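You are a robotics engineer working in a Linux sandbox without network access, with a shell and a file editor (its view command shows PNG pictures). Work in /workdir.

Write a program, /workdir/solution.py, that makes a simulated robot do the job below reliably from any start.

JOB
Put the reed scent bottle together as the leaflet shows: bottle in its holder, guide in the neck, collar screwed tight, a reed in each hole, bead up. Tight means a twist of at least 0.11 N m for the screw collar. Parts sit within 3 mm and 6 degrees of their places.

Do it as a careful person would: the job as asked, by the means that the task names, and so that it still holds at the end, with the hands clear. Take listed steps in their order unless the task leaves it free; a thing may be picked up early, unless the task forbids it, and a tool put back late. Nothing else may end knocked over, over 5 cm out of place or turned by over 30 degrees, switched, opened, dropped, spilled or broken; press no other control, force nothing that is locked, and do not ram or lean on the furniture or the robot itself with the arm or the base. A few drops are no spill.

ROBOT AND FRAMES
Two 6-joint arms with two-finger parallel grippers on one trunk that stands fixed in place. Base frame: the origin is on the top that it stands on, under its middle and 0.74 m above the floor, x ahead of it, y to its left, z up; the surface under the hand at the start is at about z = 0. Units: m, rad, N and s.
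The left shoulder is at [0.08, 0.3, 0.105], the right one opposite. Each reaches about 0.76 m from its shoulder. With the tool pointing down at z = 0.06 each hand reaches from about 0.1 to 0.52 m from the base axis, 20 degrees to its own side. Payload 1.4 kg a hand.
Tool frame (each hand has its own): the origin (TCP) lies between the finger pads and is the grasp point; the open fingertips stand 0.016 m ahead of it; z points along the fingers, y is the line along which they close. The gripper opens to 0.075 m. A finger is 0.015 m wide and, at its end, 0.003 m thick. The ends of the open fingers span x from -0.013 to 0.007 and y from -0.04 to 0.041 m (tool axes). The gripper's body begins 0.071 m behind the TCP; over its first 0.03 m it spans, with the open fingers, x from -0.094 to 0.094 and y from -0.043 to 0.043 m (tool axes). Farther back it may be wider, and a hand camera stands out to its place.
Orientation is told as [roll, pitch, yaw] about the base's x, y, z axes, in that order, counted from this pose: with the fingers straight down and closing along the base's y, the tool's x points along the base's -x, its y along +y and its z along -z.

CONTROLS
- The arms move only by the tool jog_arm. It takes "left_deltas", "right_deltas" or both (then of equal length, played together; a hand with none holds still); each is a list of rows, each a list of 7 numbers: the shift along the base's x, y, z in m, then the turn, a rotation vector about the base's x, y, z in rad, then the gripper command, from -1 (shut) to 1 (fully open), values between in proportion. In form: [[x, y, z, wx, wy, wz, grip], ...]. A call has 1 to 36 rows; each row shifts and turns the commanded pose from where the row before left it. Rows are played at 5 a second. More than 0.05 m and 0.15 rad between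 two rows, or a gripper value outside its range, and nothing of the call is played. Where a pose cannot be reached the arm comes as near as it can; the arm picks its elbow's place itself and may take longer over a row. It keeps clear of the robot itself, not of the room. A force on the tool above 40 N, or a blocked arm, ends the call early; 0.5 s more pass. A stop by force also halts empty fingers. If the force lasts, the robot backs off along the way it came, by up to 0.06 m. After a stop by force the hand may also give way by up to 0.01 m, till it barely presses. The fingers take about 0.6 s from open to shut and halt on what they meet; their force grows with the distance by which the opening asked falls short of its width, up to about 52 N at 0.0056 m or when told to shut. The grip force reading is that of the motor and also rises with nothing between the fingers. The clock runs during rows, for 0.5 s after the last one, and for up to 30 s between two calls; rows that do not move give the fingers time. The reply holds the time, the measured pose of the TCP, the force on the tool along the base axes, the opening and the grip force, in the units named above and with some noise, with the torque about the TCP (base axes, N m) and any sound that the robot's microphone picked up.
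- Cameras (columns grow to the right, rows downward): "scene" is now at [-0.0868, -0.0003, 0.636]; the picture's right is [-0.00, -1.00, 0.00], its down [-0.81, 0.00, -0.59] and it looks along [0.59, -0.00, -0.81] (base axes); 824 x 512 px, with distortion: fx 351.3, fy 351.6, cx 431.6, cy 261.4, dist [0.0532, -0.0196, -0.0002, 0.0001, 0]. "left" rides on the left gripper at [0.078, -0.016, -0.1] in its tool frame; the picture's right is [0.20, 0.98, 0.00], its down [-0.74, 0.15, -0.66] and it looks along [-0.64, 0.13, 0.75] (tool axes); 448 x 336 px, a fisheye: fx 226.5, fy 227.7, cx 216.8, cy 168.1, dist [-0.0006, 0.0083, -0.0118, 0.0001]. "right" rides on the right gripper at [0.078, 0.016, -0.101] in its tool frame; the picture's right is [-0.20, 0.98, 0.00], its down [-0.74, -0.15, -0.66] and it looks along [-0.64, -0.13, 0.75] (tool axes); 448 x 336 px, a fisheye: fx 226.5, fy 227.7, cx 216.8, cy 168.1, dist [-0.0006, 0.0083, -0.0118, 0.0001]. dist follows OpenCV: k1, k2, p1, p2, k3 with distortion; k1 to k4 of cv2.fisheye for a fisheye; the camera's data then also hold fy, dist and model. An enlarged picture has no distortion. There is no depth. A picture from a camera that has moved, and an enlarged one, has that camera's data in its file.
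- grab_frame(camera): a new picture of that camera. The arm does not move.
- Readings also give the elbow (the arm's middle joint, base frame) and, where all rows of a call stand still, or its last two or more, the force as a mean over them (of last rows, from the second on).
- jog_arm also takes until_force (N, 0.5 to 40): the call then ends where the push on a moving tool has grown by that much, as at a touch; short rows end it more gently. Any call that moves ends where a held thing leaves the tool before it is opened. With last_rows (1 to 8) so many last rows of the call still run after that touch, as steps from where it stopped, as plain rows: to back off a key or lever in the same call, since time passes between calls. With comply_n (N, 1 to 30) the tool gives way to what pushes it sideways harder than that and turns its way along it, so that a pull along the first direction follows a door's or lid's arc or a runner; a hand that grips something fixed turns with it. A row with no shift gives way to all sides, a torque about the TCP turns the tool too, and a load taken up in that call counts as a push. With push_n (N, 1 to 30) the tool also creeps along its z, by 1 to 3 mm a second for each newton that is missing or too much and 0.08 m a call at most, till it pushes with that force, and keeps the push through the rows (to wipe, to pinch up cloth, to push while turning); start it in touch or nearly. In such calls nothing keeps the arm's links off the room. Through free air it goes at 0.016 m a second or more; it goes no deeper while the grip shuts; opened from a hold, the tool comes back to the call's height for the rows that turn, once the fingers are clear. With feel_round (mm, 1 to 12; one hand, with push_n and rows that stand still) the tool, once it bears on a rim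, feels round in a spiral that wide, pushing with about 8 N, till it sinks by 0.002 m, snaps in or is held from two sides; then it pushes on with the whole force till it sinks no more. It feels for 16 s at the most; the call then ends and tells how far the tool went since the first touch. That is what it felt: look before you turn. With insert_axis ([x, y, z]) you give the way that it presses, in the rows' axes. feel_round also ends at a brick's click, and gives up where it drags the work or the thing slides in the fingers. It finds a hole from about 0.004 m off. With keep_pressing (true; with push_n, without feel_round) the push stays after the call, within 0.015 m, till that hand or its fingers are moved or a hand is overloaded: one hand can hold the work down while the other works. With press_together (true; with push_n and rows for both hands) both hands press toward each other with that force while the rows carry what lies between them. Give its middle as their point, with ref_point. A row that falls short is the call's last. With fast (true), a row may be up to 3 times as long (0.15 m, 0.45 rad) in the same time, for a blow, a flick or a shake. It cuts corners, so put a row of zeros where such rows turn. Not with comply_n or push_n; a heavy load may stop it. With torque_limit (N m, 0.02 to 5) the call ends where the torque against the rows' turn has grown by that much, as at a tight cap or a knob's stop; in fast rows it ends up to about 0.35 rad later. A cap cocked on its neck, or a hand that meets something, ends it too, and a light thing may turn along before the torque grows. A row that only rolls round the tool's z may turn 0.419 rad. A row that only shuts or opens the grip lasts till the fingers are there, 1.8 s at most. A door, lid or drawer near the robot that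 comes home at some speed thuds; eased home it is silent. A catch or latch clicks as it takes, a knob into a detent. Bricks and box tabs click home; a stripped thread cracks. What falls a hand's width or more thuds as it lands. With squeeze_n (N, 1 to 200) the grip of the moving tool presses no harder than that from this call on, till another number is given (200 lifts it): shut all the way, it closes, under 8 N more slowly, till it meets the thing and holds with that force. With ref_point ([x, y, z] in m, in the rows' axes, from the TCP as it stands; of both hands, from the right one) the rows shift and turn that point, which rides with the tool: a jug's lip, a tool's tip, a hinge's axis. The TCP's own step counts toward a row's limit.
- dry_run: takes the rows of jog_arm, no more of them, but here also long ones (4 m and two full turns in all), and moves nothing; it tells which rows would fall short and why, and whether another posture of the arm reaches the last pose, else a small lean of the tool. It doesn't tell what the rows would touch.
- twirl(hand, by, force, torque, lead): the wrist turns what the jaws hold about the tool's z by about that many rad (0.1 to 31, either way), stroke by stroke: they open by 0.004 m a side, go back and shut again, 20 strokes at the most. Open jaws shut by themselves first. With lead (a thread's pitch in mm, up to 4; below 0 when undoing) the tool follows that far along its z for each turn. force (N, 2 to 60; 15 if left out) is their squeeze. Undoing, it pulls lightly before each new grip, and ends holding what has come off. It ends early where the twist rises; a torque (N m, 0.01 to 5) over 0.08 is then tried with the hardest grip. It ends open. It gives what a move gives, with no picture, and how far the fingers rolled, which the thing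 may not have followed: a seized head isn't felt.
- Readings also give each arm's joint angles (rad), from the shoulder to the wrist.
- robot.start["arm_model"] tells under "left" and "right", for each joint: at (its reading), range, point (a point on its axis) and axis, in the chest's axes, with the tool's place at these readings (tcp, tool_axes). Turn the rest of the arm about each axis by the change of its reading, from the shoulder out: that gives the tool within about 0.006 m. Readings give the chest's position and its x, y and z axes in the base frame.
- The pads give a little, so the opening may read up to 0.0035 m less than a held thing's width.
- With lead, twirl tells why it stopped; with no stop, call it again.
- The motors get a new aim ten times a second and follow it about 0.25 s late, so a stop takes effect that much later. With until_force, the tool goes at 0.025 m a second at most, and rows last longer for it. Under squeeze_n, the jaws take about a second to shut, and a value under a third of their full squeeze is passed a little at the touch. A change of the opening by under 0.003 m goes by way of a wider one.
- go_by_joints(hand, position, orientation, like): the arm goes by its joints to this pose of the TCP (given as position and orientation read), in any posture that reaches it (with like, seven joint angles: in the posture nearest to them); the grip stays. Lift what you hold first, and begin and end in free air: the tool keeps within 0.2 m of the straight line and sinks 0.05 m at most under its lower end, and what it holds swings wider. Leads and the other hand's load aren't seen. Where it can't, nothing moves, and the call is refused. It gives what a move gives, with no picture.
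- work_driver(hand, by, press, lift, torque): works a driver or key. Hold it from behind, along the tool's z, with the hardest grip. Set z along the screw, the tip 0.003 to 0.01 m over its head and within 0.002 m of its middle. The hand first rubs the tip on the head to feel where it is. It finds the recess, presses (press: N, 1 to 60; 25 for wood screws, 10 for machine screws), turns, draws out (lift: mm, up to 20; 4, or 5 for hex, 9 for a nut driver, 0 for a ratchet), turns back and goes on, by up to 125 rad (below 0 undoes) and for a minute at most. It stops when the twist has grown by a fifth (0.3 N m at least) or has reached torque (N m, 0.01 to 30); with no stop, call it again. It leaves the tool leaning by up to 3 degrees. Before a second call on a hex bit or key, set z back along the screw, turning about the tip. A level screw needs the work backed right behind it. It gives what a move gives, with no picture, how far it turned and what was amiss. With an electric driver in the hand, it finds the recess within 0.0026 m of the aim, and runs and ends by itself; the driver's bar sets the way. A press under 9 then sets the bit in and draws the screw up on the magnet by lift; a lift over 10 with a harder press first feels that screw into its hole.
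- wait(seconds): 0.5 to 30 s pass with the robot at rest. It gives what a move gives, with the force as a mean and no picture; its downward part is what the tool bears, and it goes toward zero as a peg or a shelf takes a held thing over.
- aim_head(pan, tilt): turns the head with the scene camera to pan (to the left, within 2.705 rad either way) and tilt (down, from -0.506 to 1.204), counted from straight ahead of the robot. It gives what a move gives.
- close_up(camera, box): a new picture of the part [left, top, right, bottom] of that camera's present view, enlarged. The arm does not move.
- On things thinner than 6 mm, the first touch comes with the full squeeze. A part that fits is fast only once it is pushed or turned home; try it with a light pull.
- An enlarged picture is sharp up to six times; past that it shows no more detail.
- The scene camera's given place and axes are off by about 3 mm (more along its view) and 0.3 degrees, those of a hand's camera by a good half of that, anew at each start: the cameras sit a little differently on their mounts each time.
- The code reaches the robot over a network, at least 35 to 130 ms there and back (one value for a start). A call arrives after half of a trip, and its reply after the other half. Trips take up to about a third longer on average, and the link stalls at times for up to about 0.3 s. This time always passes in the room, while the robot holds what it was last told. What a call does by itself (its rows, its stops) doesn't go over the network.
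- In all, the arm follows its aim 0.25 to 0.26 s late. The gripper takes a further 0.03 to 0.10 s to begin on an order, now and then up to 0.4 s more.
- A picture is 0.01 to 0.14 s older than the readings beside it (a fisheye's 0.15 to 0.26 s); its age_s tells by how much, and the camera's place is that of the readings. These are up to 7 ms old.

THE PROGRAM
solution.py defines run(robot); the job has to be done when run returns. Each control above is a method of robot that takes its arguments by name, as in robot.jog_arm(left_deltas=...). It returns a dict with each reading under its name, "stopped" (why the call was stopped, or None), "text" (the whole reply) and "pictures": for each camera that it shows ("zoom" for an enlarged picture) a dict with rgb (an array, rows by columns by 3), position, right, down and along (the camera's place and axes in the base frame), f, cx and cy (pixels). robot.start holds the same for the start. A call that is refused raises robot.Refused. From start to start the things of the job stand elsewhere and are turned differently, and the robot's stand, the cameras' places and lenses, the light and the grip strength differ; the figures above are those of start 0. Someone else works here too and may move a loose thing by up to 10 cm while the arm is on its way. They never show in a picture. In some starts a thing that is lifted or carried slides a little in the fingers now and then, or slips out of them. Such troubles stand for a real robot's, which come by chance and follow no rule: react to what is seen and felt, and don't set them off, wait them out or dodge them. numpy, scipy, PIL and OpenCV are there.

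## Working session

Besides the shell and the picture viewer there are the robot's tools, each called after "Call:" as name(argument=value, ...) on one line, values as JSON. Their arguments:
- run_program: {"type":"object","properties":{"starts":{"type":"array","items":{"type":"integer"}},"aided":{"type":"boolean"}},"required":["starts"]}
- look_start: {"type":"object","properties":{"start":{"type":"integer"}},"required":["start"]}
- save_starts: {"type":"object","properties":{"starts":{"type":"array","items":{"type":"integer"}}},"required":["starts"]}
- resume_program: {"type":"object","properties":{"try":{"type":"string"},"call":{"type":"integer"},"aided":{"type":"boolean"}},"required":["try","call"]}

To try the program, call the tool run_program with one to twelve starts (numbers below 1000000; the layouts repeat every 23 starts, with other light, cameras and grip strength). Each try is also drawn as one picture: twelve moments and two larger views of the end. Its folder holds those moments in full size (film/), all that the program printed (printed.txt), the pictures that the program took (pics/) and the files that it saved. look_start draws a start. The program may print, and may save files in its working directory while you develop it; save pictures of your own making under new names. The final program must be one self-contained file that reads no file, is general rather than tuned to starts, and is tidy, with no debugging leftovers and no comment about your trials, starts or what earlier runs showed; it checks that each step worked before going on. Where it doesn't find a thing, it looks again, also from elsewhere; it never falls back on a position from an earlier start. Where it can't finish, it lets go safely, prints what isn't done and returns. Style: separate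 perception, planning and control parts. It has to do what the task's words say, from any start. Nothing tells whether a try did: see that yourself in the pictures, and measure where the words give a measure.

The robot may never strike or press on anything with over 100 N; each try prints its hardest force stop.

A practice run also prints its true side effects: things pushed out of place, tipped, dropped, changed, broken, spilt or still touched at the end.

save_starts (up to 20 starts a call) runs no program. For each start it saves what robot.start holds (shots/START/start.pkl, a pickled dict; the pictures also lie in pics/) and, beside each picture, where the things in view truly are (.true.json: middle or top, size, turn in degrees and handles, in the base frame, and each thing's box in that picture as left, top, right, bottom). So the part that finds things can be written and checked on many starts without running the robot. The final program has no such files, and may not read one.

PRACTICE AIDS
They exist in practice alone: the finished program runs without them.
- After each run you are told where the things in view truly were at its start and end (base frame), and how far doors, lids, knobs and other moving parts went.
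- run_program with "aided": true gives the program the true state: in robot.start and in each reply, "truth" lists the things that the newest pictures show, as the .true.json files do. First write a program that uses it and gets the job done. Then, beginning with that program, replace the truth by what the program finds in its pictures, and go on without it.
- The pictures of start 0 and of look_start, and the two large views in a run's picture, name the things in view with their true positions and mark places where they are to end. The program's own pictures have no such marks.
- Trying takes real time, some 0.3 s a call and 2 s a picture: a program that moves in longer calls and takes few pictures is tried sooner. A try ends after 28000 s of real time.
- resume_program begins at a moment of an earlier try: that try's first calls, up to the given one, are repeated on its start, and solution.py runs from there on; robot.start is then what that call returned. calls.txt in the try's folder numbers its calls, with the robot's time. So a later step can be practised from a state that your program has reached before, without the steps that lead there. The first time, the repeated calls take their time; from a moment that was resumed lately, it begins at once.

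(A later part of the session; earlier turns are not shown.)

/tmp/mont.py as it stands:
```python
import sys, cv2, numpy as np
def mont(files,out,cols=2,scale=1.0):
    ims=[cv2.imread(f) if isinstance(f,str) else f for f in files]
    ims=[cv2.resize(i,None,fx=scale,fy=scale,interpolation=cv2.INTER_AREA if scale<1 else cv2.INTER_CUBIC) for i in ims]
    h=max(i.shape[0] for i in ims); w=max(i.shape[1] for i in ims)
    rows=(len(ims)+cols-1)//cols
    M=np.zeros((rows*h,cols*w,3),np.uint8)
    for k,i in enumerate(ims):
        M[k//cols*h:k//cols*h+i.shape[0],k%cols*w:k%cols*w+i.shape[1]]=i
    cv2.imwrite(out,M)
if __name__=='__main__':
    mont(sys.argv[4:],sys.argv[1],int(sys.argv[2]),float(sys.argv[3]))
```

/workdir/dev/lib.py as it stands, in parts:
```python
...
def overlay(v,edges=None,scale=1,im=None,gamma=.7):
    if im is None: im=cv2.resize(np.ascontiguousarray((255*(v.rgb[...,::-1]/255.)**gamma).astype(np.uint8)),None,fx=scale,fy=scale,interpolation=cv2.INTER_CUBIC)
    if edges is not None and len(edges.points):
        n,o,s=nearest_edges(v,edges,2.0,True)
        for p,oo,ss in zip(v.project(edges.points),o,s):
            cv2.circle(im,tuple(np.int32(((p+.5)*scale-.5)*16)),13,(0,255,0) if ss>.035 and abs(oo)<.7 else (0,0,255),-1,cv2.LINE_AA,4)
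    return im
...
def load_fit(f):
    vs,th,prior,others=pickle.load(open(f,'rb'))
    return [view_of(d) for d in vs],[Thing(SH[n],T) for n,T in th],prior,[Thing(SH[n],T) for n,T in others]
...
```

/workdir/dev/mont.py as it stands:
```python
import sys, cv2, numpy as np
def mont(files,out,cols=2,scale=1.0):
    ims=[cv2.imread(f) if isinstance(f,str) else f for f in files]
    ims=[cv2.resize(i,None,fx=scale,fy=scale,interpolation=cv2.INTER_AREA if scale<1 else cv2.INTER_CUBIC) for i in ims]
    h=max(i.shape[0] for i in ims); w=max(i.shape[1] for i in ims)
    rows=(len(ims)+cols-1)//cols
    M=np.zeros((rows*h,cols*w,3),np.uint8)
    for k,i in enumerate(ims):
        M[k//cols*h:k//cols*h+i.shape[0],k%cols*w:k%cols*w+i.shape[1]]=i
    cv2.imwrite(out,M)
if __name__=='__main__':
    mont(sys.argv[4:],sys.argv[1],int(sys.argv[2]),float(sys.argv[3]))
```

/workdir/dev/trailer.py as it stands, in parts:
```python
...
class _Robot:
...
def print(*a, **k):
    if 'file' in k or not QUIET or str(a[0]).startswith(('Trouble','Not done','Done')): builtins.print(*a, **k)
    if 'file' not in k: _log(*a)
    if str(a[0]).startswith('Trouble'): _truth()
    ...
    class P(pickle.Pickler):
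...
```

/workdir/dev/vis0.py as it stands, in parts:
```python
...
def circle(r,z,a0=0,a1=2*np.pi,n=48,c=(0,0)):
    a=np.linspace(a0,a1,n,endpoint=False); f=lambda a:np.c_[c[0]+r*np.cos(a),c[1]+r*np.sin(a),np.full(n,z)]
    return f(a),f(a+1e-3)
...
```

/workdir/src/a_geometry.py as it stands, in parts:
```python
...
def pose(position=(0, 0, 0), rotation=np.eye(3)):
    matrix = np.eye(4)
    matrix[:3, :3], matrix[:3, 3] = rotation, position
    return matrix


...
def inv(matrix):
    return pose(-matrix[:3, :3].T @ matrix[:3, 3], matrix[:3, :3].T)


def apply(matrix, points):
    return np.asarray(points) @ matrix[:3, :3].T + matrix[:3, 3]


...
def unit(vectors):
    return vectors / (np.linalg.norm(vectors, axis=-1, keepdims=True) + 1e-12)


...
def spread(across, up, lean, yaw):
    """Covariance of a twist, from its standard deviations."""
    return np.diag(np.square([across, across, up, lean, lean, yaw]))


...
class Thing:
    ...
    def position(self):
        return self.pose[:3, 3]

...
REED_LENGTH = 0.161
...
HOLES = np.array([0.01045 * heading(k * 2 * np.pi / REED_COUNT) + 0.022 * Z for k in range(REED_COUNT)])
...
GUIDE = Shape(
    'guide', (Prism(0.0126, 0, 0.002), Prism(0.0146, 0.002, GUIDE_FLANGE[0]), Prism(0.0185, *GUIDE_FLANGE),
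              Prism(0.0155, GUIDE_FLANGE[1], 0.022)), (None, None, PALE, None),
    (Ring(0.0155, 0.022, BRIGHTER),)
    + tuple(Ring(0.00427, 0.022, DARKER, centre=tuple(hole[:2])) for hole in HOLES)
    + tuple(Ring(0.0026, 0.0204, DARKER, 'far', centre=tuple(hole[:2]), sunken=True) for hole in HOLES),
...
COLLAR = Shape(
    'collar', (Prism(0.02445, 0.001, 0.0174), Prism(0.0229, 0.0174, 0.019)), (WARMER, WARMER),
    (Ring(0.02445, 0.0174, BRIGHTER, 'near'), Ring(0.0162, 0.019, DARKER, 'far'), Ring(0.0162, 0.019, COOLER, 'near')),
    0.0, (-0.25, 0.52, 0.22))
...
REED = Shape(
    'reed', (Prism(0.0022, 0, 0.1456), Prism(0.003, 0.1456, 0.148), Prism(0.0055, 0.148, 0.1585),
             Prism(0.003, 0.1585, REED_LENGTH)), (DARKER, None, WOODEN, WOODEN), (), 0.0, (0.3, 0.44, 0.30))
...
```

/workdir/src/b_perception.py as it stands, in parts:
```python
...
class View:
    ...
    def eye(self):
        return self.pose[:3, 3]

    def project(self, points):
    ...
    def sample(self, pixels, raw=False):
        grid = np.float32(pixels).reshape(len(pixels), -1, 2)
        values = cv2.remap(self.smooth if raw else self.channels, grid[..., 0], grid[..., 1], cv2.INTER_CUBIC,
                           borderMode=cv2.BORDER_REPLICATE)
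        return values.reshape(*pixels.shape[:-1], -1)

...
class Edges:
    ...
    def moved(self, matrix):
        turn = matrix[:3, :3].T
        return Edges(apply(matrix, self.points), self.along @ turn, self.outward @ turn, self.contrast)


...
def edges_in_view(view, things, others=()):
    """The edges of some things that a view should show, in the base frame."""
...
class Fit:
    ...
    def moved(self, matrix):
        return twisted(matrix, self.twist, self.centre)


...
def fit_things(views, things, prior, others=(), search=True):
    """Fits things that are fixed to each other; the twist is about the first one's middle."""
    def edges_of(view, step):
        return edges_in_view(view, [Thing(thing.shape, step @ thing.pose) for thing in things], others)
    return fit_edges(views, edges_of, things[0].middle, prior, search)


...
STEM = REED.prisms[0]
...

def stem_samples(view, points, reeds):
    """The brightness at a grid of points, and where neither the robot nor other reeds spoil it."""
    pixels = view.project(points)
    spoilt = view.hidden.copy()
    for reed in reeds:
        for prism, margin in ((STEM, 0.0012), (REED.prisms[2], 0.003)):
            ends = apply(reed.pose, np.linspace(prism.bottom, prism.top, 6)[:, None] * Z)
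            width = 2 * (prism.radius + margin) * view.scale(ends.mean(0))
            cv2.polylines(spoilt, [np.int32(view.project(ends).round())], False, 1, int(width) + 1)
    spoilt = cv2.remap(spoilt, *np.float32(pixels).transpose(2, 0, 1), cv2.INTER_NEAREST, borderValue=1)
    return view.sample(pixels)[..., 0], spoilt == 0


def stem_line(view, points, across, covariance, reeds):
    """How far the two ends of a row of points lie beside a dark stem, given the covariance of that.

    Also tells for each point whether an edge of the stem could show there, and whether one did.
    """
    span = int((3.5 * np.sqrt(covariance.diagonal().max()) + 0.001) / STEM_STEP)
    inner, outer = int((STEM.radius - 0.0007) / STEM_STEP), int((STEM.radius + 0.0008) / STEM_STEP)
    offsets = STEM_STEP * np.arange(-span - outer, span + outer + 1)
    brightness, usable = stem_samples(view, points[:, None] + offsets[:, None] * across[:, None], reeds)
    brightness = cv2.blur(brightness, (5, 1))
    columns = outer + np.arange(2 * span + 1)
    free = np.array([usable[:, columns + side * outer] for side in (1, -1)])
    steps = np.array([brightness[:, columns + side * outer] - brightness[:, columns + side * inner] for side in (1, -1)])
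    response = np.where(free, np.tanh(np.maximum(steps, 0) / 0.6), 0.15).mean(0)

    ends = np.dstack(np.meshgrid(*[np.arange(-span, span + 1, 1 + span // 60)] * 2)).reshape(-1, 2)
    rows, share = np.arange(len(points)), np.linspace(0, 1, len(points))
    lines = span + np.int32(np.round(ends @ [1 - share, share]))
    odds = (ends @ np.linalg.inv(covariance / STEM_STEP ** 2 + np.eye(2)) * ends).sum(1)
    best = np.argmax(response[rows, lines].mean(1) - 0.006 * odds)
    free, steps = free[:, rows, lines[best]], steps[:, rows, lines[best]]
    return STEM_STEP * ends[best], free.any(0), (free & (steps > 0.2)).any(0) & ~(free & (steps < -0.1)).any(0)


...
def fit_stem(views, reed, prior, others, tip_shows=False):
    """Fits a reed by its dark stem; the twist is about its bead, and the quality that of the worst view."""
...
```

```bash
cd /workdir; python3 dev/mont.py /tmp/m.png 3 0.8 runs/021_start20/dbg/143_stem*.jpg runs/021_start10/dbg/114_stem*.jpg runs/021_start22/dbg/113_stem*.jpg $(ls runs/021_start20/dbg/*stem_take_reed*.jpg | head -3); grep -n " reed right\| reed left" runs/021_start{20,10,22,4}/log.txt | cut -c1-150; tail -30 runs/021_start4/printed.txt
```

```text
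runs/021_start20/log.txt:154:[147 315s] reed right 0.9 0.1726474892667894 [ 353.3 -246.8    7.5]
runs/021_start20/log.txt:185:[184 399s] reed right 0.9 0.05762276118274279 [ 357.9 -280.5    7.5]
runs/021_start20/log.txt:213:[212 449s] reed right 0.9 -0.05570178956347544 [ 362.4 -314.2    7.5]
runs/021_start20/log.txt:253:[253 515s] reed right 1.05 -1.163772450391951 [ 367.  -347.9    7.6]
runs/021_start20/log.txt:267:[263 539s] reed right 1.05 -1.1636673628095435 [ 366.9 -347.9    7.6]
runs/021_start20/log.txt:280:[272 558s] reed right 1.05 -1.1636562863479314 [ 366.9 -347.9    7.6]
runs/021_start20/log.txt:293:[281 575s] reed right 1.05 -1.1636571704959315 [ 366.9 -347.9    7.6]
runs/021_start20/log.txt:306:[290 593s] reed right 1.05 -1.1636580714563765 [ 366.9 -347.9    7.6]
runs/021_start10/log.txt:160:[156 311s] reed right 0.75 -0.518790424473206 [ 209.4 -383.     7.6]
runs/021_start10/log.txt:203:[203 413s] reed right 0.75 -1.5616081339123742 [ 179.7 -515.4    8.3]
runs/021_start10/log.txt:217:[213 434s] reed right 0.9 -1.1879592208224428 [ 201.9 -415.9    8.1]
runs/021_start22/log.txt:161:[163 314s] reed right 0.9 1.5578328665182188 [ 335.8 -123.8    8.1]
runs/021_start22/log.txt:198:[208 411s] reed right 0.9 1.4028212498261898 [338.9 -89.7   7.3]
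runs/021_start22/log.txt:212:[218 433s] reed right 0.9 1.4029922297999815 [338.8 -89.7   7.3]
runs/021_start22/log.txt:241:[247 491s] reed right 0.9 1.7137707669170141 [340.5 -55.9   7.8]
runs/021_start22/log.txt:294:[298 581s] reed right 0.9 1.5335048442786685 [343.6 -21.6   7.2]
runs/021_start22/log.txt:326:[332 639s] reed right 0.9 0.8380001318501544 [345.9  12.4   7.3]
runs/021_start4/log.txt:151:[142 278s] reed right 0.9 -0.18584774085282335 [ 374.7 -357.1    7.6]
runs/021_start4/log.txt:186:[178 357s] reed right 0.9 -0.07869206598592982 [ 378.4 -323.3    7.5]
Traceback (most recent call last):
  File "solution.py", line 2194, in run
    try: MAIN(robot)
         ~~~~^^^^^^^
  File "solution.py", line 2100, in MAIN
    while len(job.placed)<5: job.persist(job.place_reed)
                             ~~~~~~~~~~~^^^^^^^^^^^^^^^^
  File "solution.py", line 2066, in persist
    return step(*arguments)
  File "solution.py", line 2014, in place_reed
    self.insert_reed(holding[0] if holding else self.take_reed())
                                                ~~~~~~~~~~~~~~^^
  File "solution.py", line 2167, in g
    _log(name, *[getattr(getattr(x, 'shape', None), 'name', getattr(x, 'side', '')) for x in a]); return f(self, *a, **k)
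                                                                                                         ~^^^^^^^^^^^^^^^
  File "solution.py", line 1872, in take_reed
    fit = fit_stem([hand.close_up(reed.hull, 0.02)], reed, IN_RACK, self.others(reed))
  File "solution.py", line 2199, in fit_stem
    fit = _fit_stem(views, reed, prior, others, tip_shows)
  File "solution.py", line 754, in fit_stem
    offsets, free, found = stem_line(view, points, across, rows @ covariance @ rows.T, reeds)
                           ~~~~~~~~~^^^^^^^^^^^^^^^^^^^^^^^^^^^^^^^^^^^^^^^^^^^^^^^^^^^^^^^^^
  File "solution.py", line 703, in stem_line
    brightness, usable = stem_samples(view, points[:, None] + offsets[:, None] * across[:, None], reeds)
                         ~~~~~~~~~~~~^^^^^^^^^^^^^^^^^^^^^^^^^^^^^^^^^^^^^^^^^^^^^^^^^^^^^^^^^^^^^^^^^^^
  File "solution.py", line 690, in stem_samples
    cv2.polylines(spoilt, [np.int32(view.project(ends).round())], False, 1, int(width) + 1)
    ~~~~~~~~~~~~~^^^^^^^^^^^^^^^^^^^^^^^^^^^^^^^^^^^^^^^^^^^^^^^^^^^^^^^^^^^^^^^^^^^^^^^^^^
cv2.error: OpenCV(4.12.0) /io/opencv/modules/imgproc/src/drawing.cpp:2057: error: (-215:Assertion failed) pts && npts && ncontours >= 0 && 0 <= thickness && thickness <= MAX_THICKNESS && 0 <= shift && shift <= XY_SHIFT in function 'polylines'
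```

View /tmp/m.png

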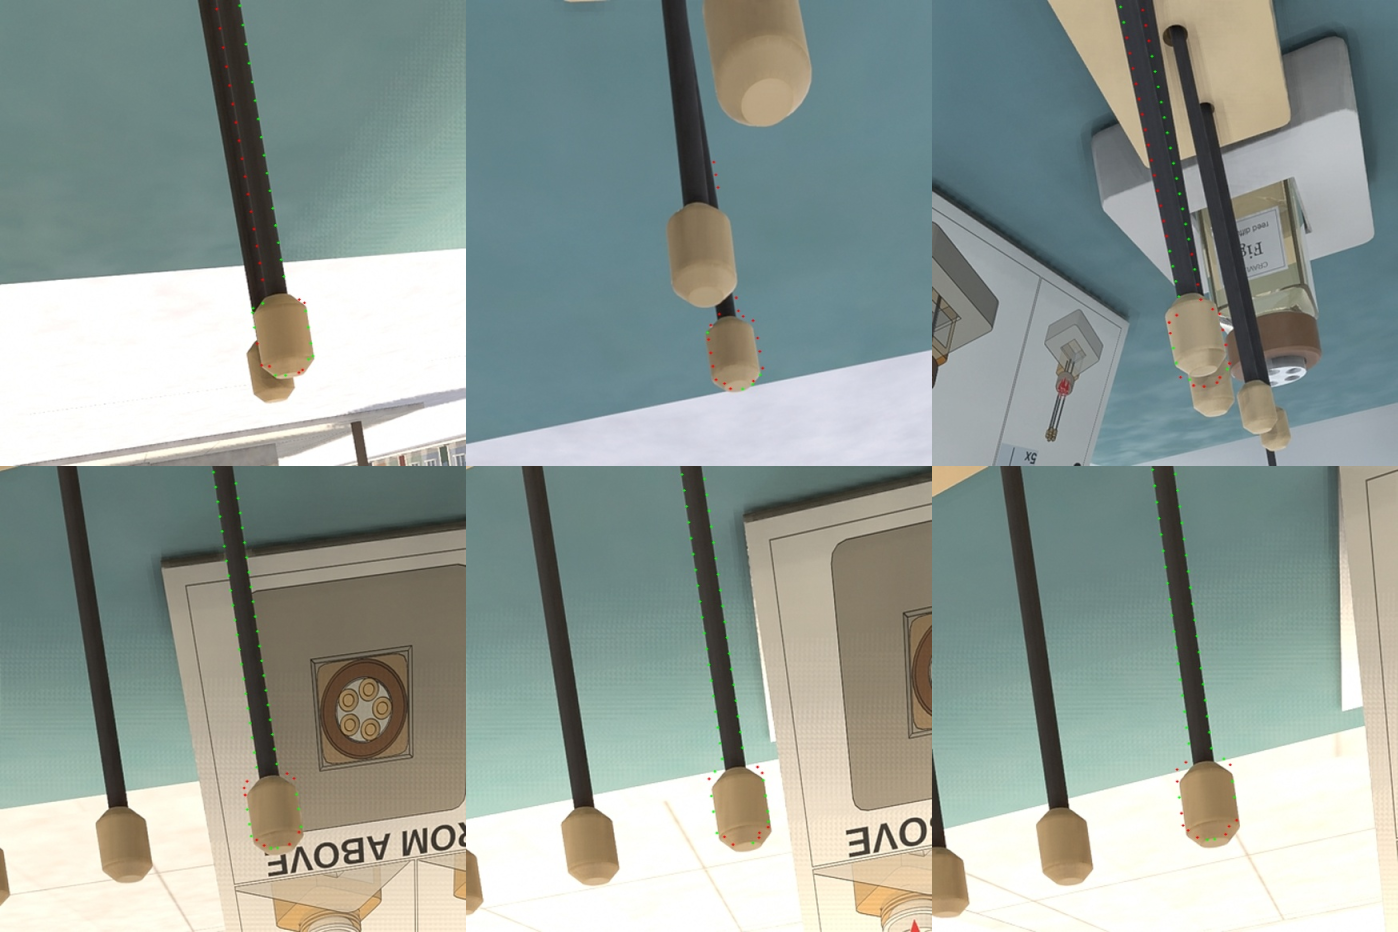

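```bash
cd /workdir; cat dev/t19.py dev/t22.py dev/par.sh; sed -n 200,246p runs/021_start10/log.txt | cut -c1-250 | grep -v "fit \|stem "
```

```text
from lib import *
import kin
def world(i):
    th=truth_of(i); things={sh.name:true_thing(th[n]) for n,sh in NAMES.items() if n in th}
    things.setdefault('holder',Thing(HOLDER,upright([.3,-.18,0])))
    if 'leaflet' in th:
        L=th['leaflet']; yaw=np.radians(L['yaw']+90); R=rot(yaw*Z)@rot(LEAFLET_LEAN*Y)
        things['leaflet']=Thing(LEAFLET,pose(np.array(L['centre'])*[1,1,0]-.089*heading(yaw),R))
    else: things['leaflet']=find_leaflet(View(pickle.load(open(f'/workdir/shots/{i}/start.pkl','rb'))['pictures']['scene'])) or Thing(LEAFLET,pose([.6,0,0],rot(.52*Y)))
    reeds=[Thing(REED,upright(apply(things['rack'].pose,[(k-2)*REED_PITCH,0,RACK_FLOOR]))) for k in range(5)]
    return things,reeds
def models():
    s=pickle.load(open('/workdir/shots/0/start.pkl','rb')); out=[]
    for h,sg in (('left',1),('right',-1)):
        m=ArmModel(sg); T=kin.read_pose(s,h); m.mount=inv(T)@View(s['pictures'][h]).pose; out.append(m)
    return out
def reed_grip(tilt): return pose(BEAD_MIDDLE*Z,rot(-tilt*Y)@DOWN)@pose([0,0,-.010])
if __name__=='__main__':
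  M=models()
  for i in range(23):
    things,reeds=world(i); H=things['holder'].position; out=[]
    fixed=[things[n] for n in('holder','rack','leaflet')]
    for m,o in ((M[1],M[0]),(M[0],M[1])):
        other=o.parts(PARKED*[o.sign,1,1,1,1,1],.075); line=''
        for tilt in np.arange(.6,1.6,.15):
            G=reed_grip(tilt); sp=Space(m,fixed,other,.026); yaws=azimuth(H-m.base)+np.arange(-1.5,1.6,.25)
            put=min(sp.cost([upright(H+z*Z,y)@G for z in(.13,.037)],.004)[0] for y in yaws)
            n=0
            if put<9:
              left=list(reeds)
              while left:
                best=None
                for r in left:
                    sp=Space(m,fixed+[x for x in left if x is not r],other,.026); yaws=azimuth(r.position-m.base)+np.arange(-1.5,1.6,.25)
                    if any(sp.cost([upright(r.position+z*Z,y)@G for z in(0,.06)],.004)[0]<9 for y in sorted(yaws,key=lambda y:abs(y-yaws[6]))): best=r; break
                if best is None: break
                left=[x for x in left if x is not best]; n+=1
            line+=' -' if put>9 else ' %d'%n
        out.append(line)
    print('%2d'%i,'holder',H[:2],'rack',things['rack'].position[:2],'%4.0f'%np.degrees(things['rack'].yaw),' R',out[0],' L',out[1],flush=True)
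from t19 import *
import types
S0=pickle.load(open('/workdir/shots/0/start.pkl','rb'))
def fake_job(i):
    robot=types.SimpleNamespace(start=S0); job=Job(robot)
    things,reeds=world(i); job.things={n:things[n] for n in('holder','rack','leaflet')}; job.reeds=reeds
    for p in PARTS: job.things[p.shape.name]=Thing(p.shape,things['holder'].pose@pose((p.seat-(.006 if p is THE_COLLAR else 0))*Z)); job.assembled.append(p.shape)
    for h in job.hands:
        h.joints=PARKED*[h.model.sign,1,1,1,1,1]
        def follow(way,*a,h=h,**k): h.joints=way[-1]; job.moves+=len(way)
        h.follow=follow
        h.regain_aim=lambda:None; h.open_to=lambda o,h=h:setattr(h,'opening',o); h.close_up=lambda *a:None
    job.moves=job.looks=0
    job.register=lambda *a:setattr(job,'looks',job.looks+1)
    return job,things
if __name__=='__main__':
  for i in map(int,sys.argv[1:]):
    job,_=fake_job(i); t=time.time(); out=[]
    try:
      for k in range(5):
        hand,reed,tilt,yaw=job.plan_reed()
        if job.lookout is hand or job.lookout is None: job.lookout=None; job.park(job.other_hand(hand))
        n0=job.looks; job.calibrate(hand); job.calibrate(hand,RACK); out+=['vp%d'%(job.looks-n0)]*(job.looks>n0); hand.opening=A_REED.opening
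        G=upright(under_bead(reed),yaw)@A_REED.grip(tilt)
        job.travel(hand,hand.model.joints_for(shifted(G,.04*Z))); hand.glide(G); hand.load=between_pads(reed.moved(inv(hand.tool))); hand.opening=.011
        job.reeds=[r for r in job.reeds if r is not reed]; hand.glide(shifted(G,REED_LIFT*Z))
        watcher=job.other_hand(hand)
        cost,yaw=job.reed_yaw(hand,tool_holding(hand.load,np.zeros(3),0))
        ends=[hand.model.joints_for(tool_holding(hand.load,[*job.guide_top[:2],z],yaw)) for z in (REED_STAGE,REED_RELEASE)]
        lookout=job.plan_lookout(watcher,*(hand.model.parts(q,A_REED.opening) for q in ends)); eye=watcher.model.camera(lookout)[:3,3]
        n,stage=job.plan_approach(hand,yaw,[job.head.lens.eye,eye],watcher.model.parts(lookout,WIDEST))
        job.travel(hand,hand.model.joints_for(tool_holding(hand.load,stage,yaw)))
        new=lookout is not watcher.joints
        if new: job.travel(watcher,lookout); job.lookout=watcher
        d=eye-job.guide_top
        out.append('%s%.2f c%.1f h%d'%(hand.side[0],tilt,cost,n)+(' L(f%.1f d%.2f el%.0f az%.0f)'%(job.lookout_flaws,np.linalg.norm(d),np.degrees(np.arcsin(unit(d)[2])),np.degrees(wrap(azimuth(d)-azimuth(job.head.lens.eye-job.guide_top)))) if new else ''))
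        hand.glide(tool_holding(hand.load,[*job.hole(n)[:2],.125],yaw)); hand.glide(tool_holding(hand.load,[*job.hole(n)[:2],REED_RELEASE],yaw)); hand.load=None; hand.glide(shifted(hand.tool,.04*Z))
        job.placed[n]=Thing(REED,upright([*job.hole(n)[:2],A_REED.seat]))
      for h in job.hands: job.park(h)
    except Exception as e: out.append('FAIL %r %s'%(e,[f.lineno for f in __import__('traceback').extract_tb(e.__traceback__)][:2]))
    print(i,'%.0fs'%(time.time()-t),job.moves,' | '.join(out),flush=True)
#!/bin/bash
# par.sh script args... : splits the args over two processes
s=$1; shift; a=(); b=(); k=0
for x in "$@"; do if (( k++ % 2 )); then b+=($x); else a+=($x); fi; done
export OMP_NUM_THREADS=1 OPENBLAS_NUM_THREADS=1
python3 $s "${a[@]}" > /tmp/a.txt 2>&1 & sleep 2; python3 $s "${b[@]}" > /tmp/b.txt 2>&1; wait; sort -s -n -k1,1 /tmp/a.txt /tmp/b.txt
[203 413s] take_reed
[203 413s] reed right 0.75 -1.5616081339123742 [ 179.7 -515.4    8.3]
[203 413s] calibrate right
[203 413s] calibrate right 
[206 422s] Trouble: the reed is not where it was.
[206 422s]    truth bottle [0.3, -0.23, 0.056] 88.0 0; guide [0.3, -0.23, 0.102] 3.0 0; reed [0.309, -0.236, 0.099] -56.0 1; reed [0.21, -0.415, 0.089] -102.0 1; reed [0.203, -0.447, 0.089] -102.0 1; reed [0.192, -0.48, 0.089] -102.0 2; reed [0.188, 
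[206 422s] recover
[206 422s] park left
[208 432s] park right
[213 434s] take_reed
[213 434s] park left
[213 434s] reed right 0.9 -1.1879592208224428 [ 201.9 -415.9    8.1]
[213 434s] calibrate right
[213 434s] calibrate right 
[218 446s]   line_up 0 calls [-0.2 -0.5  0.4  1.3 -1.1 -4.7] -> [-0.2 -0.5  0.4  1.3 -1.1 -4.7]
[219 448s]   grip width 9.8 force 10.7
[220 452s] insert_reed right
[220 452s]   hole 1 yaw 0.28 flaws 1.07 [-17.2  41.6  16.8]
[233 479s]   line_up 3 calls [ -0.1   0.    0.    6.5 -56.5   2. ] -> [  0.4  -0.7   0.   -0.5 -11.3  -1. ]
[235 479s]   line_up 0 calls [ -0.2  -0.8   0.   -1.8 -12.9  -1. ] -> [ -0.2  -0.8   0.   -1.8 -12.9  -1. ]
[238 482s]   in hole [-0.4  0.9 10. ] lean 0.054
[239 488s]   at release [ -1.    0.3 -75.8]
[243 492s] take_reed
[243 492s] Trouble: no hand can bring a reed.
```

```bash
cd /workdir/dev; cat > t25.py <<'EOF'
import re,glob,numpy as np
np.set_printoptions(precision=1,suppress=True,linewidth=200)
FR=np.array([6,17,16,22,21,12.])
def load(f):
    out={'left':[],'right':[]}; st={s:(np.zeros(6),FR.copy(),np.zeros(6)) for s in out}
    for l in open(f):
        p=l.split(); side=p[1]; touch=int(p[2]); n=int(p[3])
        want,miss,bias,fr=[np.array(x.split(),float) for x in re.findall(r'\[([^\]]*)\]',l)[:4]]
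        b0,f0,stuck=st[side]; bearing=np.where(np.abs(want)>1,np.sign(want),0)
        learnt=(not touch) and (np.abs(bias-b0).max()>0.01 or np.abs(fr-f0).max()>.01)
        need=b0+bearing*(f0+2*stuck)+miss
        isstuck=(want-miss)*bearing<.25*np.minimum(np.abs(want),10)
        out[side].append(dict(want=want,miss=miss,bearing=bearing,need=need,learnt=learnt,stuck=isstuck,n=n,touch=touch))
        if learnt: stuck=np.where(bearing,isstuck*np.minimum(stuck+1,2),stuck)
        st[side]=(bias,fr,stuck)
    return out
D=[(f,s,v) for f in sorted(glob.glob('../runs/02[01]_*/moves.txt')) for s,v in load(f).items() if len(v)>30]
if __name__=='__main__':
  for f,s,v in D:
    r=[]
    for j in range(6):
        m=[(d['bearing'][j],d['need'][j]) for d in v if d['learnt'] and d['bearing'][j] and not d['stuck'][j] and (d['n']<=6 or abs(d['want'][j])>300)]
        m=np.array(m); p=np.median(m[m[:,0]>0,1]); q=np.median(m[m[:,0]<0,1]); r.append(((p+q)/2,(p-q)/2))
    print(f[8:-10],s,len(v),'bias',np.array(r)[:,0],'fr',np.array(r)[:,1])
  def old():
    b,f=np.zeros(6),FR.copy()
    def pred(d): return b+d['bearing']*f
    def upd(d,m):
        m=np.clip(m,-20,20)*np.abs(d['bearing']); s=np.clip(m,-5,5); b[:]+=.2*s+.6*(m-s); f[:]=np.clip(f+.15*s*d['bearing'],.4*FR,1.8*FR)
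    return pred,upd
  def kf(q0,q1,r,sf,qf=.3,F0=FR):
    b,f=np.zeros(6),F0.copy(); P=np.array([np.diag([64.,(sf*x)**2]) for x in F0])
    def pred(d):
        P[:,0,0]+=q0**2+q1**2*min(np.abs(d['want']).max()/400,1); P[:,1,1]+=qf**2; return b+d['bearing']*f
    def upd(d,m):
        H=np.c_[np.abs(d['bearing']),d['bearing']]; PH=np.einsum('jab,jb->ja',P,H); S=(PH*H).sum(1)+r**2; K=PH/S[:,None]
        m=np.clip(m,-20,20); b[:]+=K[:,0]*m; f[:]=np.clip(f+K[:,1]*m,.4*FR,2*FR); P[:]-=K[:,:,None]*PH[:,None]
    return pred,upd
  def ev(make):
    E=[[] for _ in range(6)]; T=[]
    for f,s,v in D:
        pred,upd=make()
        for d in v:
            m=d['need']-pred(d)
            if d['touch'] and np.count_nonzero(d['bearing'])==1 and d['bearing'][1]>0 and 30<d['want'][1]<50: T.append(m[1])
            if not d['learnt']: continue
            if d['n']<=2:
                for j in range(6):
                    if d['bearing'][j]: E[j].append(m[j])
            upd(d,m)
    return np.array([np.mean(np.abs(e)) for e in E]),'%.1f'%np.mean(np.abs(T)),np.percentile(T,[5,50,95])
  print('old',*ev(old))
  for q0,q1,r,sf in [(1,3,3,.3),(1,6,3,.3),(2,6,3,.3),(1,3,5,.3),(.5,2,4,.3),(2,4,4,.3),(1,3,4,.5)]: print(q0,q1,r,sf,*ev(lambda:kf(q0,q1,r,sf)))
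  print('F0',*ev(lambda:kf(1,3,4,.3,F0=np.array([9,23,18,22,20,16.]))))
  print('F0',*ev(lambda:kf(1,3,4,.3,1,F0=np.array([9,23,18,22,20,16.]))))
EOF
python3 t25.py
```

```text
020_start0 left 59 bias [-1.6 -5.8  1.1 -4.   0.7  1.9] fr [ 9.7 23.2 20.2 23.9 22.2 13.9]
020_start0 right 79 bias [-1.1 -4.5 -0.9  1.   1.7 -0.8] fr [ 7.4 22.5 16.6 24.4 20.6 15.3]
020_start6 right 110 bias [-2.6  0.2 -7.5  3.3  1.6  2.9] fr [ 8.2 18.6 21.6 20.9 19.6 14.8]
021_start1 right 133 bias [-8.3 -2.6  1.4 -3.7  6.8  7.6] fr [11.6 15.  20.  23.4 17.2 18.9]
021_start10 right 106 bias [ 0.7  2.8 -3.4 -1.8 -1.7 -1.2] fr [ 6.4 18.7 18.1 21.5 22.1 14.9]
021_start14 right 142 bias [ 2.3 -1.   4.5 -5.9 -0.8  1. ] fr [ 9.2 16.4 19.5 20.2 19.4 11.9]
021_start16 left 72 bias [-3.9 -1.  -5.1 -2.5  2.5  4.7] fr [ 7.3 19.4 21.6 18.5 17.8 12.4]
021_start16 right 130 bias [ 1.2 -0.9 -1.4  1.  -1.4  0. ] fr [ 8.8 20.4 16.1 24.6 16.3 18. ]
021_start20 right 131 bias [ 9.3 -0.4 -5.8  1.1 -2.1 -5.1] fr [12.  17.8 17.1 24.4 23.  17.4]
021_start22 left 86 bias [ 3.4 -4.6 -2.8  0.9 -2.4 -1.4] fr [11.7 21.7 20.8 23.4 24.4 15.4]
021_start22 right 92 bias [ 0.7 -2.3 -7.8 -0.1 -0.5  0.4] fr [10.  26.5 19.6 27.8 21.2 15.2]
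021_start4 right 76 bias [-2.3 -0.4 -1.8 -0.6  1.1  2.5] fr [10.6 18.4 17.6 22.6 20.7 14.4]
021_start8 right 175 bias [ 0.8 -4.7 -3.6  0.5 -0.1 -2.2] fr [12.1 18.  23.3 24.2 18.1 18.8]
021_start9 left 95 bias [-0.6 -1.5 -4.6  0.1  1.9  2. ] fr [ 8.4 19.  21.2 20.2 20.2 18.1]
021_start9 right 92 bias [ 0.4 -4.7  0.7 -2.8  0.7  0.7] fr [10.8 18.1 18.  20.7 19.1 17.5]
old [2.4 4.8 4.4 4.  2.7 2.4] 7.6 [-4.   6.  17.5]
1 3 3 0.3 [2.3 4.5 4.4 4.1 3.2 2.5] 7.0 [-2.4  6.  14.5]
1 6 3 0.3 [2.4 4.5 4.5 4.2 3.1 2.6] 7.5 [-2.3  7.  15.9]
2 6 3 0.3 [2.4 4.5 4.6 4.2 3.1 2.6] 7.9 [-2.5  7.3 17.5]
1 3 5 0.3 [2.4 4.8 4.3 4.  3.1 2.5] 6.7 [-2.3  5.7 14.5]
0.5 2 4 0.3 [2.4 4.8 4.3 4.  3.2 2.5] 6.3 [-3.4  4.9 14.4]
2 4 4 0.3 [2.4 4.6 4.4 4.1 3.2 2.6] 7.6 [-2.4  7.  15.8]
1 3 4 0.5 [2.3 4.7 4.3 4.  3.2 2.5] 6.8 [-2.2  5.6 14.2]
F0 [2.3 4.7 4.3 4.  3.2 2.5] 6.7 [-2.2  5.6 14.2]
F0 [2.3 4.3 4.4 4.1 3.3 2.5] 6.0 [-4.9  4.  14. ]
```

```bash
cd /workdir; python3 - <<'EOF'
import re
s=open('src/b_perception.py').read()
old=s[s.index("def stem_samples"):s.index("def stem_line")]
new='''def stem_samples(view, points, reeds):
    """The brightness at a grid of points, and where neither the robot nor other reeds spoil it."""
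    pixels = view.project(points)
    usable = cv2.remap(view.hidden, *np.float32(pixels).transpose(2, 0, 1), cv2.INTER_NEAREST, borderValue=1) == 0
    sights = unit(points - view.eye)
    for reed in reeds:
        axis, offset = reed.pose[:3, 2], view.eye - reed.position
        normals = unit(np.cross(sights, axis))
        heights = np.cross(sights, normals) @ offset / (np.cross(sights, normals) @ axis)
        radii = np.where(heights > STEM.top - 0.003, REED.reach, STEM.radius) + 0.0016 + 0.01 * (heights - 0.09).clip(0)
        usable &= (np.abs(normals @ offset) > radii) | (np.abs(heights - REED_LENGTH / 2) > REED_LENGTH / 2 + 0.003)
    return view.sample(pixels)[..., 0], usable


'''
s=s.replace(old,new); open('src/b_perception.py','w').write(s)
EOF
cd dev; cat > t26.py <<'EOF'
from lib import *
import re
rows=[]
for f in sorted(glob.glob('../runs/02[01]_*/log.txt')):
    L=open(f).read().split('\n')
    for k,l in enumerate(L):
        if 'in hole' in l:
            name=L[k-1].split()[3]; views,(reed,),prior,others=load_fit(f[:-7]+'dbg/'+name+'.pkl')
            g=[o for o in others if o.shape is GUIDE][0]
            fit=fit_stem(views,reed,prior,others); T=fit.moved(reed.pose)
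            m=min((apply(inv(T),apply(g.pose,h)) for h in HOLES),key=lambda m:np.hypot(*m[:2]))
            old=np.array(re.findall(r'hole \[([^\]]*)\]',l)[0].split(),float)
            rows.append((np.hypot(*old[:2]),1000*np.hypot(*m[:2])))
            if max(rows[-1])>1.3: print(f[8:-8],name,old,m*1000,'q %.2f'%fit.quality,fit.found)
rows=np.array(rows); print(len(rows),np.percentile(rows,[50,75,90,95],axis=0).T)
EOF
python3 t26.py
```

```text
021_start1 163_stem_measure_reed [-1.1  0.5  7.4] [-1.52  0.05  7.39] q 1.00 60
021_start14 155_stem_measure_reed [-1.5  0.3  8.9] [-1.7   0.5   8.94] q 1.00 52
021_start16 176_stem_measure_reed [1.5 0.6 4.8] [1.32 0.59 4.77] q 0.96 43
021_start16 214_stem_measure_reed [-3.1 -0.5  8.2] [-3.16 -0.17  8.19] q 0.78 43
021_start16 230_stem_measure_reed [-2.8 -1.1  1.9] [-1.7  -3.03  1.89] q 0.83 47
021_start16 246_stem_measure_reed [0.3 0.7 4.7] [-3.57 -0.37  4.79] q 0.81 46
021_start8 151_stem_measure_reed [-2.3 -2.2 10.6] [-2.58 -2.6  10.57] q 0.84 49
021_start8 183_stem_measure_reed [-0.2  2.   9.8] [-0.25  1.78  9.79] q 1.00 50
021_start8 199_stem_measure_reed [ 0.5  1.7 10. ] [0.37 1.34 9.95] q 1.00 52
021_start8 215_stem_measure_reed [0.3 1.7 8.7] [0.28 1.67 8.68] q 0.92 48
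021_start8 234_stem_measure_reed [ 0.5  1.7 10. ] [ 0.46  1.42 10.04] q 1.00 50
021_start8 253_stem_measure_reed [1.1 2.  8.7] [1.16 1.57 8.71] q 1.00 52
52 [[0.88 1.21 1.77 2.61]
 [0.83 1.19 1.79 3.3 ]]
```

```bash
cd /workdir/dev; cat > t27.py <<'EOF'
from lib import *
ims=[]
for a in sys.argv[1:]:
    r,n=a.split(':'); f=glob.glob(f'../runs/{r}/dbg/{n}_*.pkl')[0]
    views,(reed,),prior,others=load_fit(f); fit=fit_stem(views,reed,prior,others); T=Thing(REED,fit.moved(reed.pose))
    g=[o for o in others if o.shape is GUIDE][0]
    for v in views:
        im=overlay(v,None,2.5)
        def dot(P,c):
            for p in v.project(P): cv2.circle(im,tuple(np.int32(((p+.5)*2.5-.5)*16)),20,c,-1,cv2.LINE_AA,4)
        dot(edges_in_view(v,[g],[o for o in others if o is not g]).points,(255,0,0))
        dot(edges_in_view(v,[T]).points,(0,255,0))
        for o in others:
            if o.shape is REED and o.position[2]>.012: dot(edges_in_view(v,[o],[g]+[x for x in others if x.shape is COLLAR]).points,(0,0,255))
        c=np.int32(v.project(g.position+.05*Z)*2.5); im=cv2.copyMakeBorder(im,500,500,500,500,cv2.BORDER_CONSTANT)
        ims.append(im[c[1]+500-330:c[1]+500+330,c[0]+500-200:c[0]+500+200])
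mont(ims,'/tmp/m.png',4)
EOF
python3 t27.py 021_start16:246 021_start8:151 021_start8:215 021_start14:155
```

```text
(no output)
```

View /tmp/m.png

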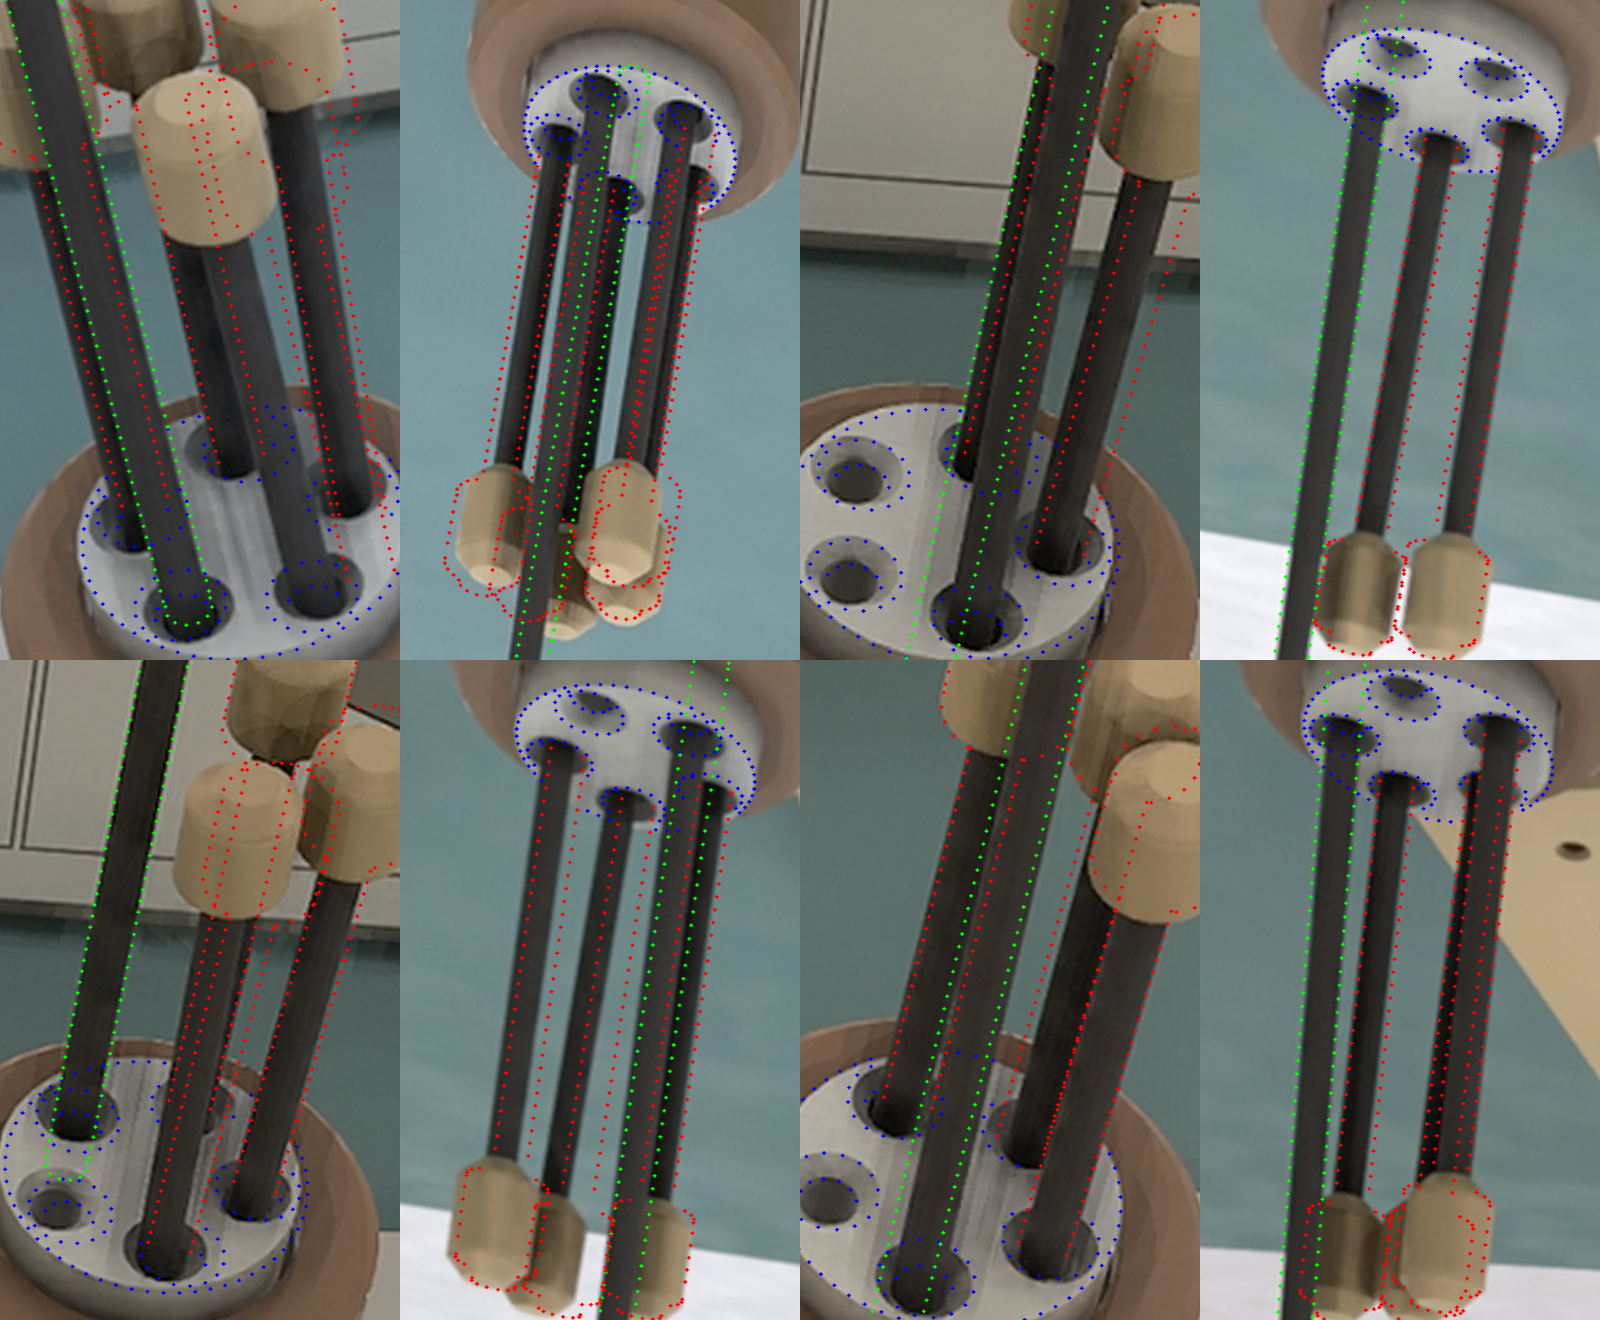

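```bash
cd /workdir/dev; cat > t28.py <<'EOF'
from lib import *
for r in sys.argv[1:]:
    fs=sorted(glob.glob(f'../runs/{r}/dbg/*guide_views_of_guide.pkl'))
    for f in [fs[k] for n in range(0,len(fs)-1,12) for k in (n,n+1)]:
        views,(g,c),prior,others=load_fit(f); both=fit_things(views,[g,c],prior,others); S=both.moved(np.eye(4)); g=g.moved(S); c=c.moved(S); others=[o.moved(S) for o in others]
        a=fit_things(views,[g],spread(.001,.0001,.001,.05),others+[c]); b=fit_things(views,[c],spread(.001,.0001,.001,.001),others+[g])
        print(r,f.split('/')[-1][:3],'head' if views[0].eye[2]>.5 else 'hand','%.2f'%both.quality,'guide',a.twist[[0,1,5]]*1000,'%.2f'%a.quality,'collar',b.twist[:2]*1000,'%.2f'%b.quality)
EOF
python3 t28.py 021_start8 021_start1 021_start16
```

```text
021_start8 102 head 0.95 guide [ 0.01  0.05 -1.41] 0.96 collar [-0.03 -0.07] 0.94
021_start8 103 hand 0.22 guide [ -1.68  -8.22 -11.27] 0.80 collar [-0.64 -6.59] 0.71
021_start8 124 head 0.63 guide [ 0.64  0.61 14.3 ] 0.97 collar [-0.03  0.01] 0.91
021_start8 125 hand 0.95 guide [-0.04 -0.1  11.88] 0.99 collar [ 0.06 -0.01] 0.91
021_start8 143 head 0.80 guide [ 0.06  0.01 -6.73] 0.98 collar [-0.51 -0.26] 0.93
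021_start8 144 hand 0.87 guide [ -0.13  -0.29 -11.16] 0.99 collar [0.08 0.06] 0.87
021_start8 165 head 0.74 guide [ 0.65  0.32 42.5 ] 0.99 collar [-0.04  0.  ] 0.93
021_start8 166 hand 0.87 guide [-0.04 -0.32 36.84] 0.95 collar [0.   0.03] 0.93
021_start8 188 head 0.65 guide [  0.54   0.78 -59.63] 0.97 collar [-0.   -0.02] 0.93
021_start8 189 hand 0.84 guide [ -0.19  -0.1  -49.26] 0.96 collar [ 0.02 -0.01] 0.85
021_start8 210 head 0.67 guide [   0.59    0.68 -100.73] 0.90 collar [-0.03  0.01] 0.92
021_start8 211 hand 0.76 guide [ -0.11  -0.22 -87.5 ] 0.94 collar [0.01 0.  ] 0.90
021_start8 232 head 0.69 guide [  0.52   0.78 -99.04] 0.96 collar [-0.01 -0.01] 0.92
021_start8 233 hand 0.78 guide [ -0.21  -0.19 -86.35] 0.92 collar [ 0.01 -0.02] 0.90
021_start1 083 head 0.91 guide [ 0.05 -0.04 -0.47] 0.95 collar [-0.08  0.07] 0.87
021_start1 084 hand 0.57 guide [-0.11 -0.01 11.27] 0.85 collar [0.73 0.75] 0.48
021_start1 105 head 0.69 guide [  0.7   -0.29 -77.42] 0.96 collar [-0.03  0.  ] 0.91
021_start1 106 hand 0.52 guide [ -0.36  -1.06 -43.53] 0.72 collar [0.47 0.76] 0.68
021_start1 124 head 0.92 guide [ 0.23  0.08 16.84] 0.96 collar [-0.3 -0.1] 0.89
021_start1 125 hand 0.51 guide [-0.59 -0.84 24.51] 0.72 collar [0.51 0.9 ] 0.71
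021_start1 145 head 0.63 guide [  1.02  -0.31 -44.79] 0.95 collar [-0.01  0.  ] 0.87
021_start1 146 hand 0.49 guide [ -0.5   -1.96 -31.99] 0.86 collar [0.02 0.04] 0.75
021_start1 164 head 0.78 guide [  0.48  -0.18 -70.23] 0.93 collar [-0.04  0.01] 0.88
021_start1 165 hand 0.51 guide [ -0.75  -1.5  -52.35] 0.81 collar [0.02 0.07] 0.78
021_start16 086 head 0.93 guide [ 0.03 -0.01  0.29] 0.96 collar [-0.03  0.02] 0.90
021_start16 087 hand 0.94 guide [ 0.01 -0.14  0.89] 0.98 collar [0.15 0.31] 0.93
021_start16 108 head 0.92 guide [-0.01 -0.04  0.09] 0.95 collar [0.01 0.07] 0.90
021_start16 109 hand 0.92 guide [ 0.   -0.13 -0.13] 0.99 collar [0.22 0.41] 0.94
021_start16 130 head 0.89 guide [-0.12 -0.14 14.8 ] 0.96 collar [0.23 0.27] 0.90
021_start16 131 hand 0.66 guide [-0.46 -0.95 21.16] 0.99 collar [0.02 0.02] 0.96
021_start16 149 head 0.75 guide [ 0.55  0.14 64.02] 0.96 collar [-0.04 -0.02] 0.90
021_start16 150 hand 0.82 guide [ 0.42 -0.33 60.73] 0.98 collar [-0.03  0.04] 0.96
021_start16 168 head 0.89 guide [  0.08  -0.05 -11.26] 0.99 collar [-0.25  0.41] 0.90
021_start16 169 hand 0.66 guide [  0.29  -1.   -16.32] 0.99 collar [0.04 0.03] 0.88
021_start16 187 head 0.72 guide [  0.32   0.39 -45.82] 0.97 collar [-0.04 -0.02] 0.85
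021_start16 188 hand 0.91 guide [  0.22  -0.16 -41.64] 0.98 collar [-0.03 -0.01] 0.95
021_start16 206 head 0.73 guide [ -0.39   0.15 -19.95] 0.63 collar [ 0.03 -0.01] 0.89
021_start16 207 hand 0.74 guide [ -0.38  -0.46 152.28] 0.81 collar [0.05 0.01] 0.96
021_start16 228 head 0.73 guide [ 0.12  0.47 25.48] 0.64 collar [-0.02 -0.02] 0.87
021_start16 229 hand 0.81 guide [  0.14  -0.13 126.05] 0.85 collar [-0.01 -0.  ] 0.97
```

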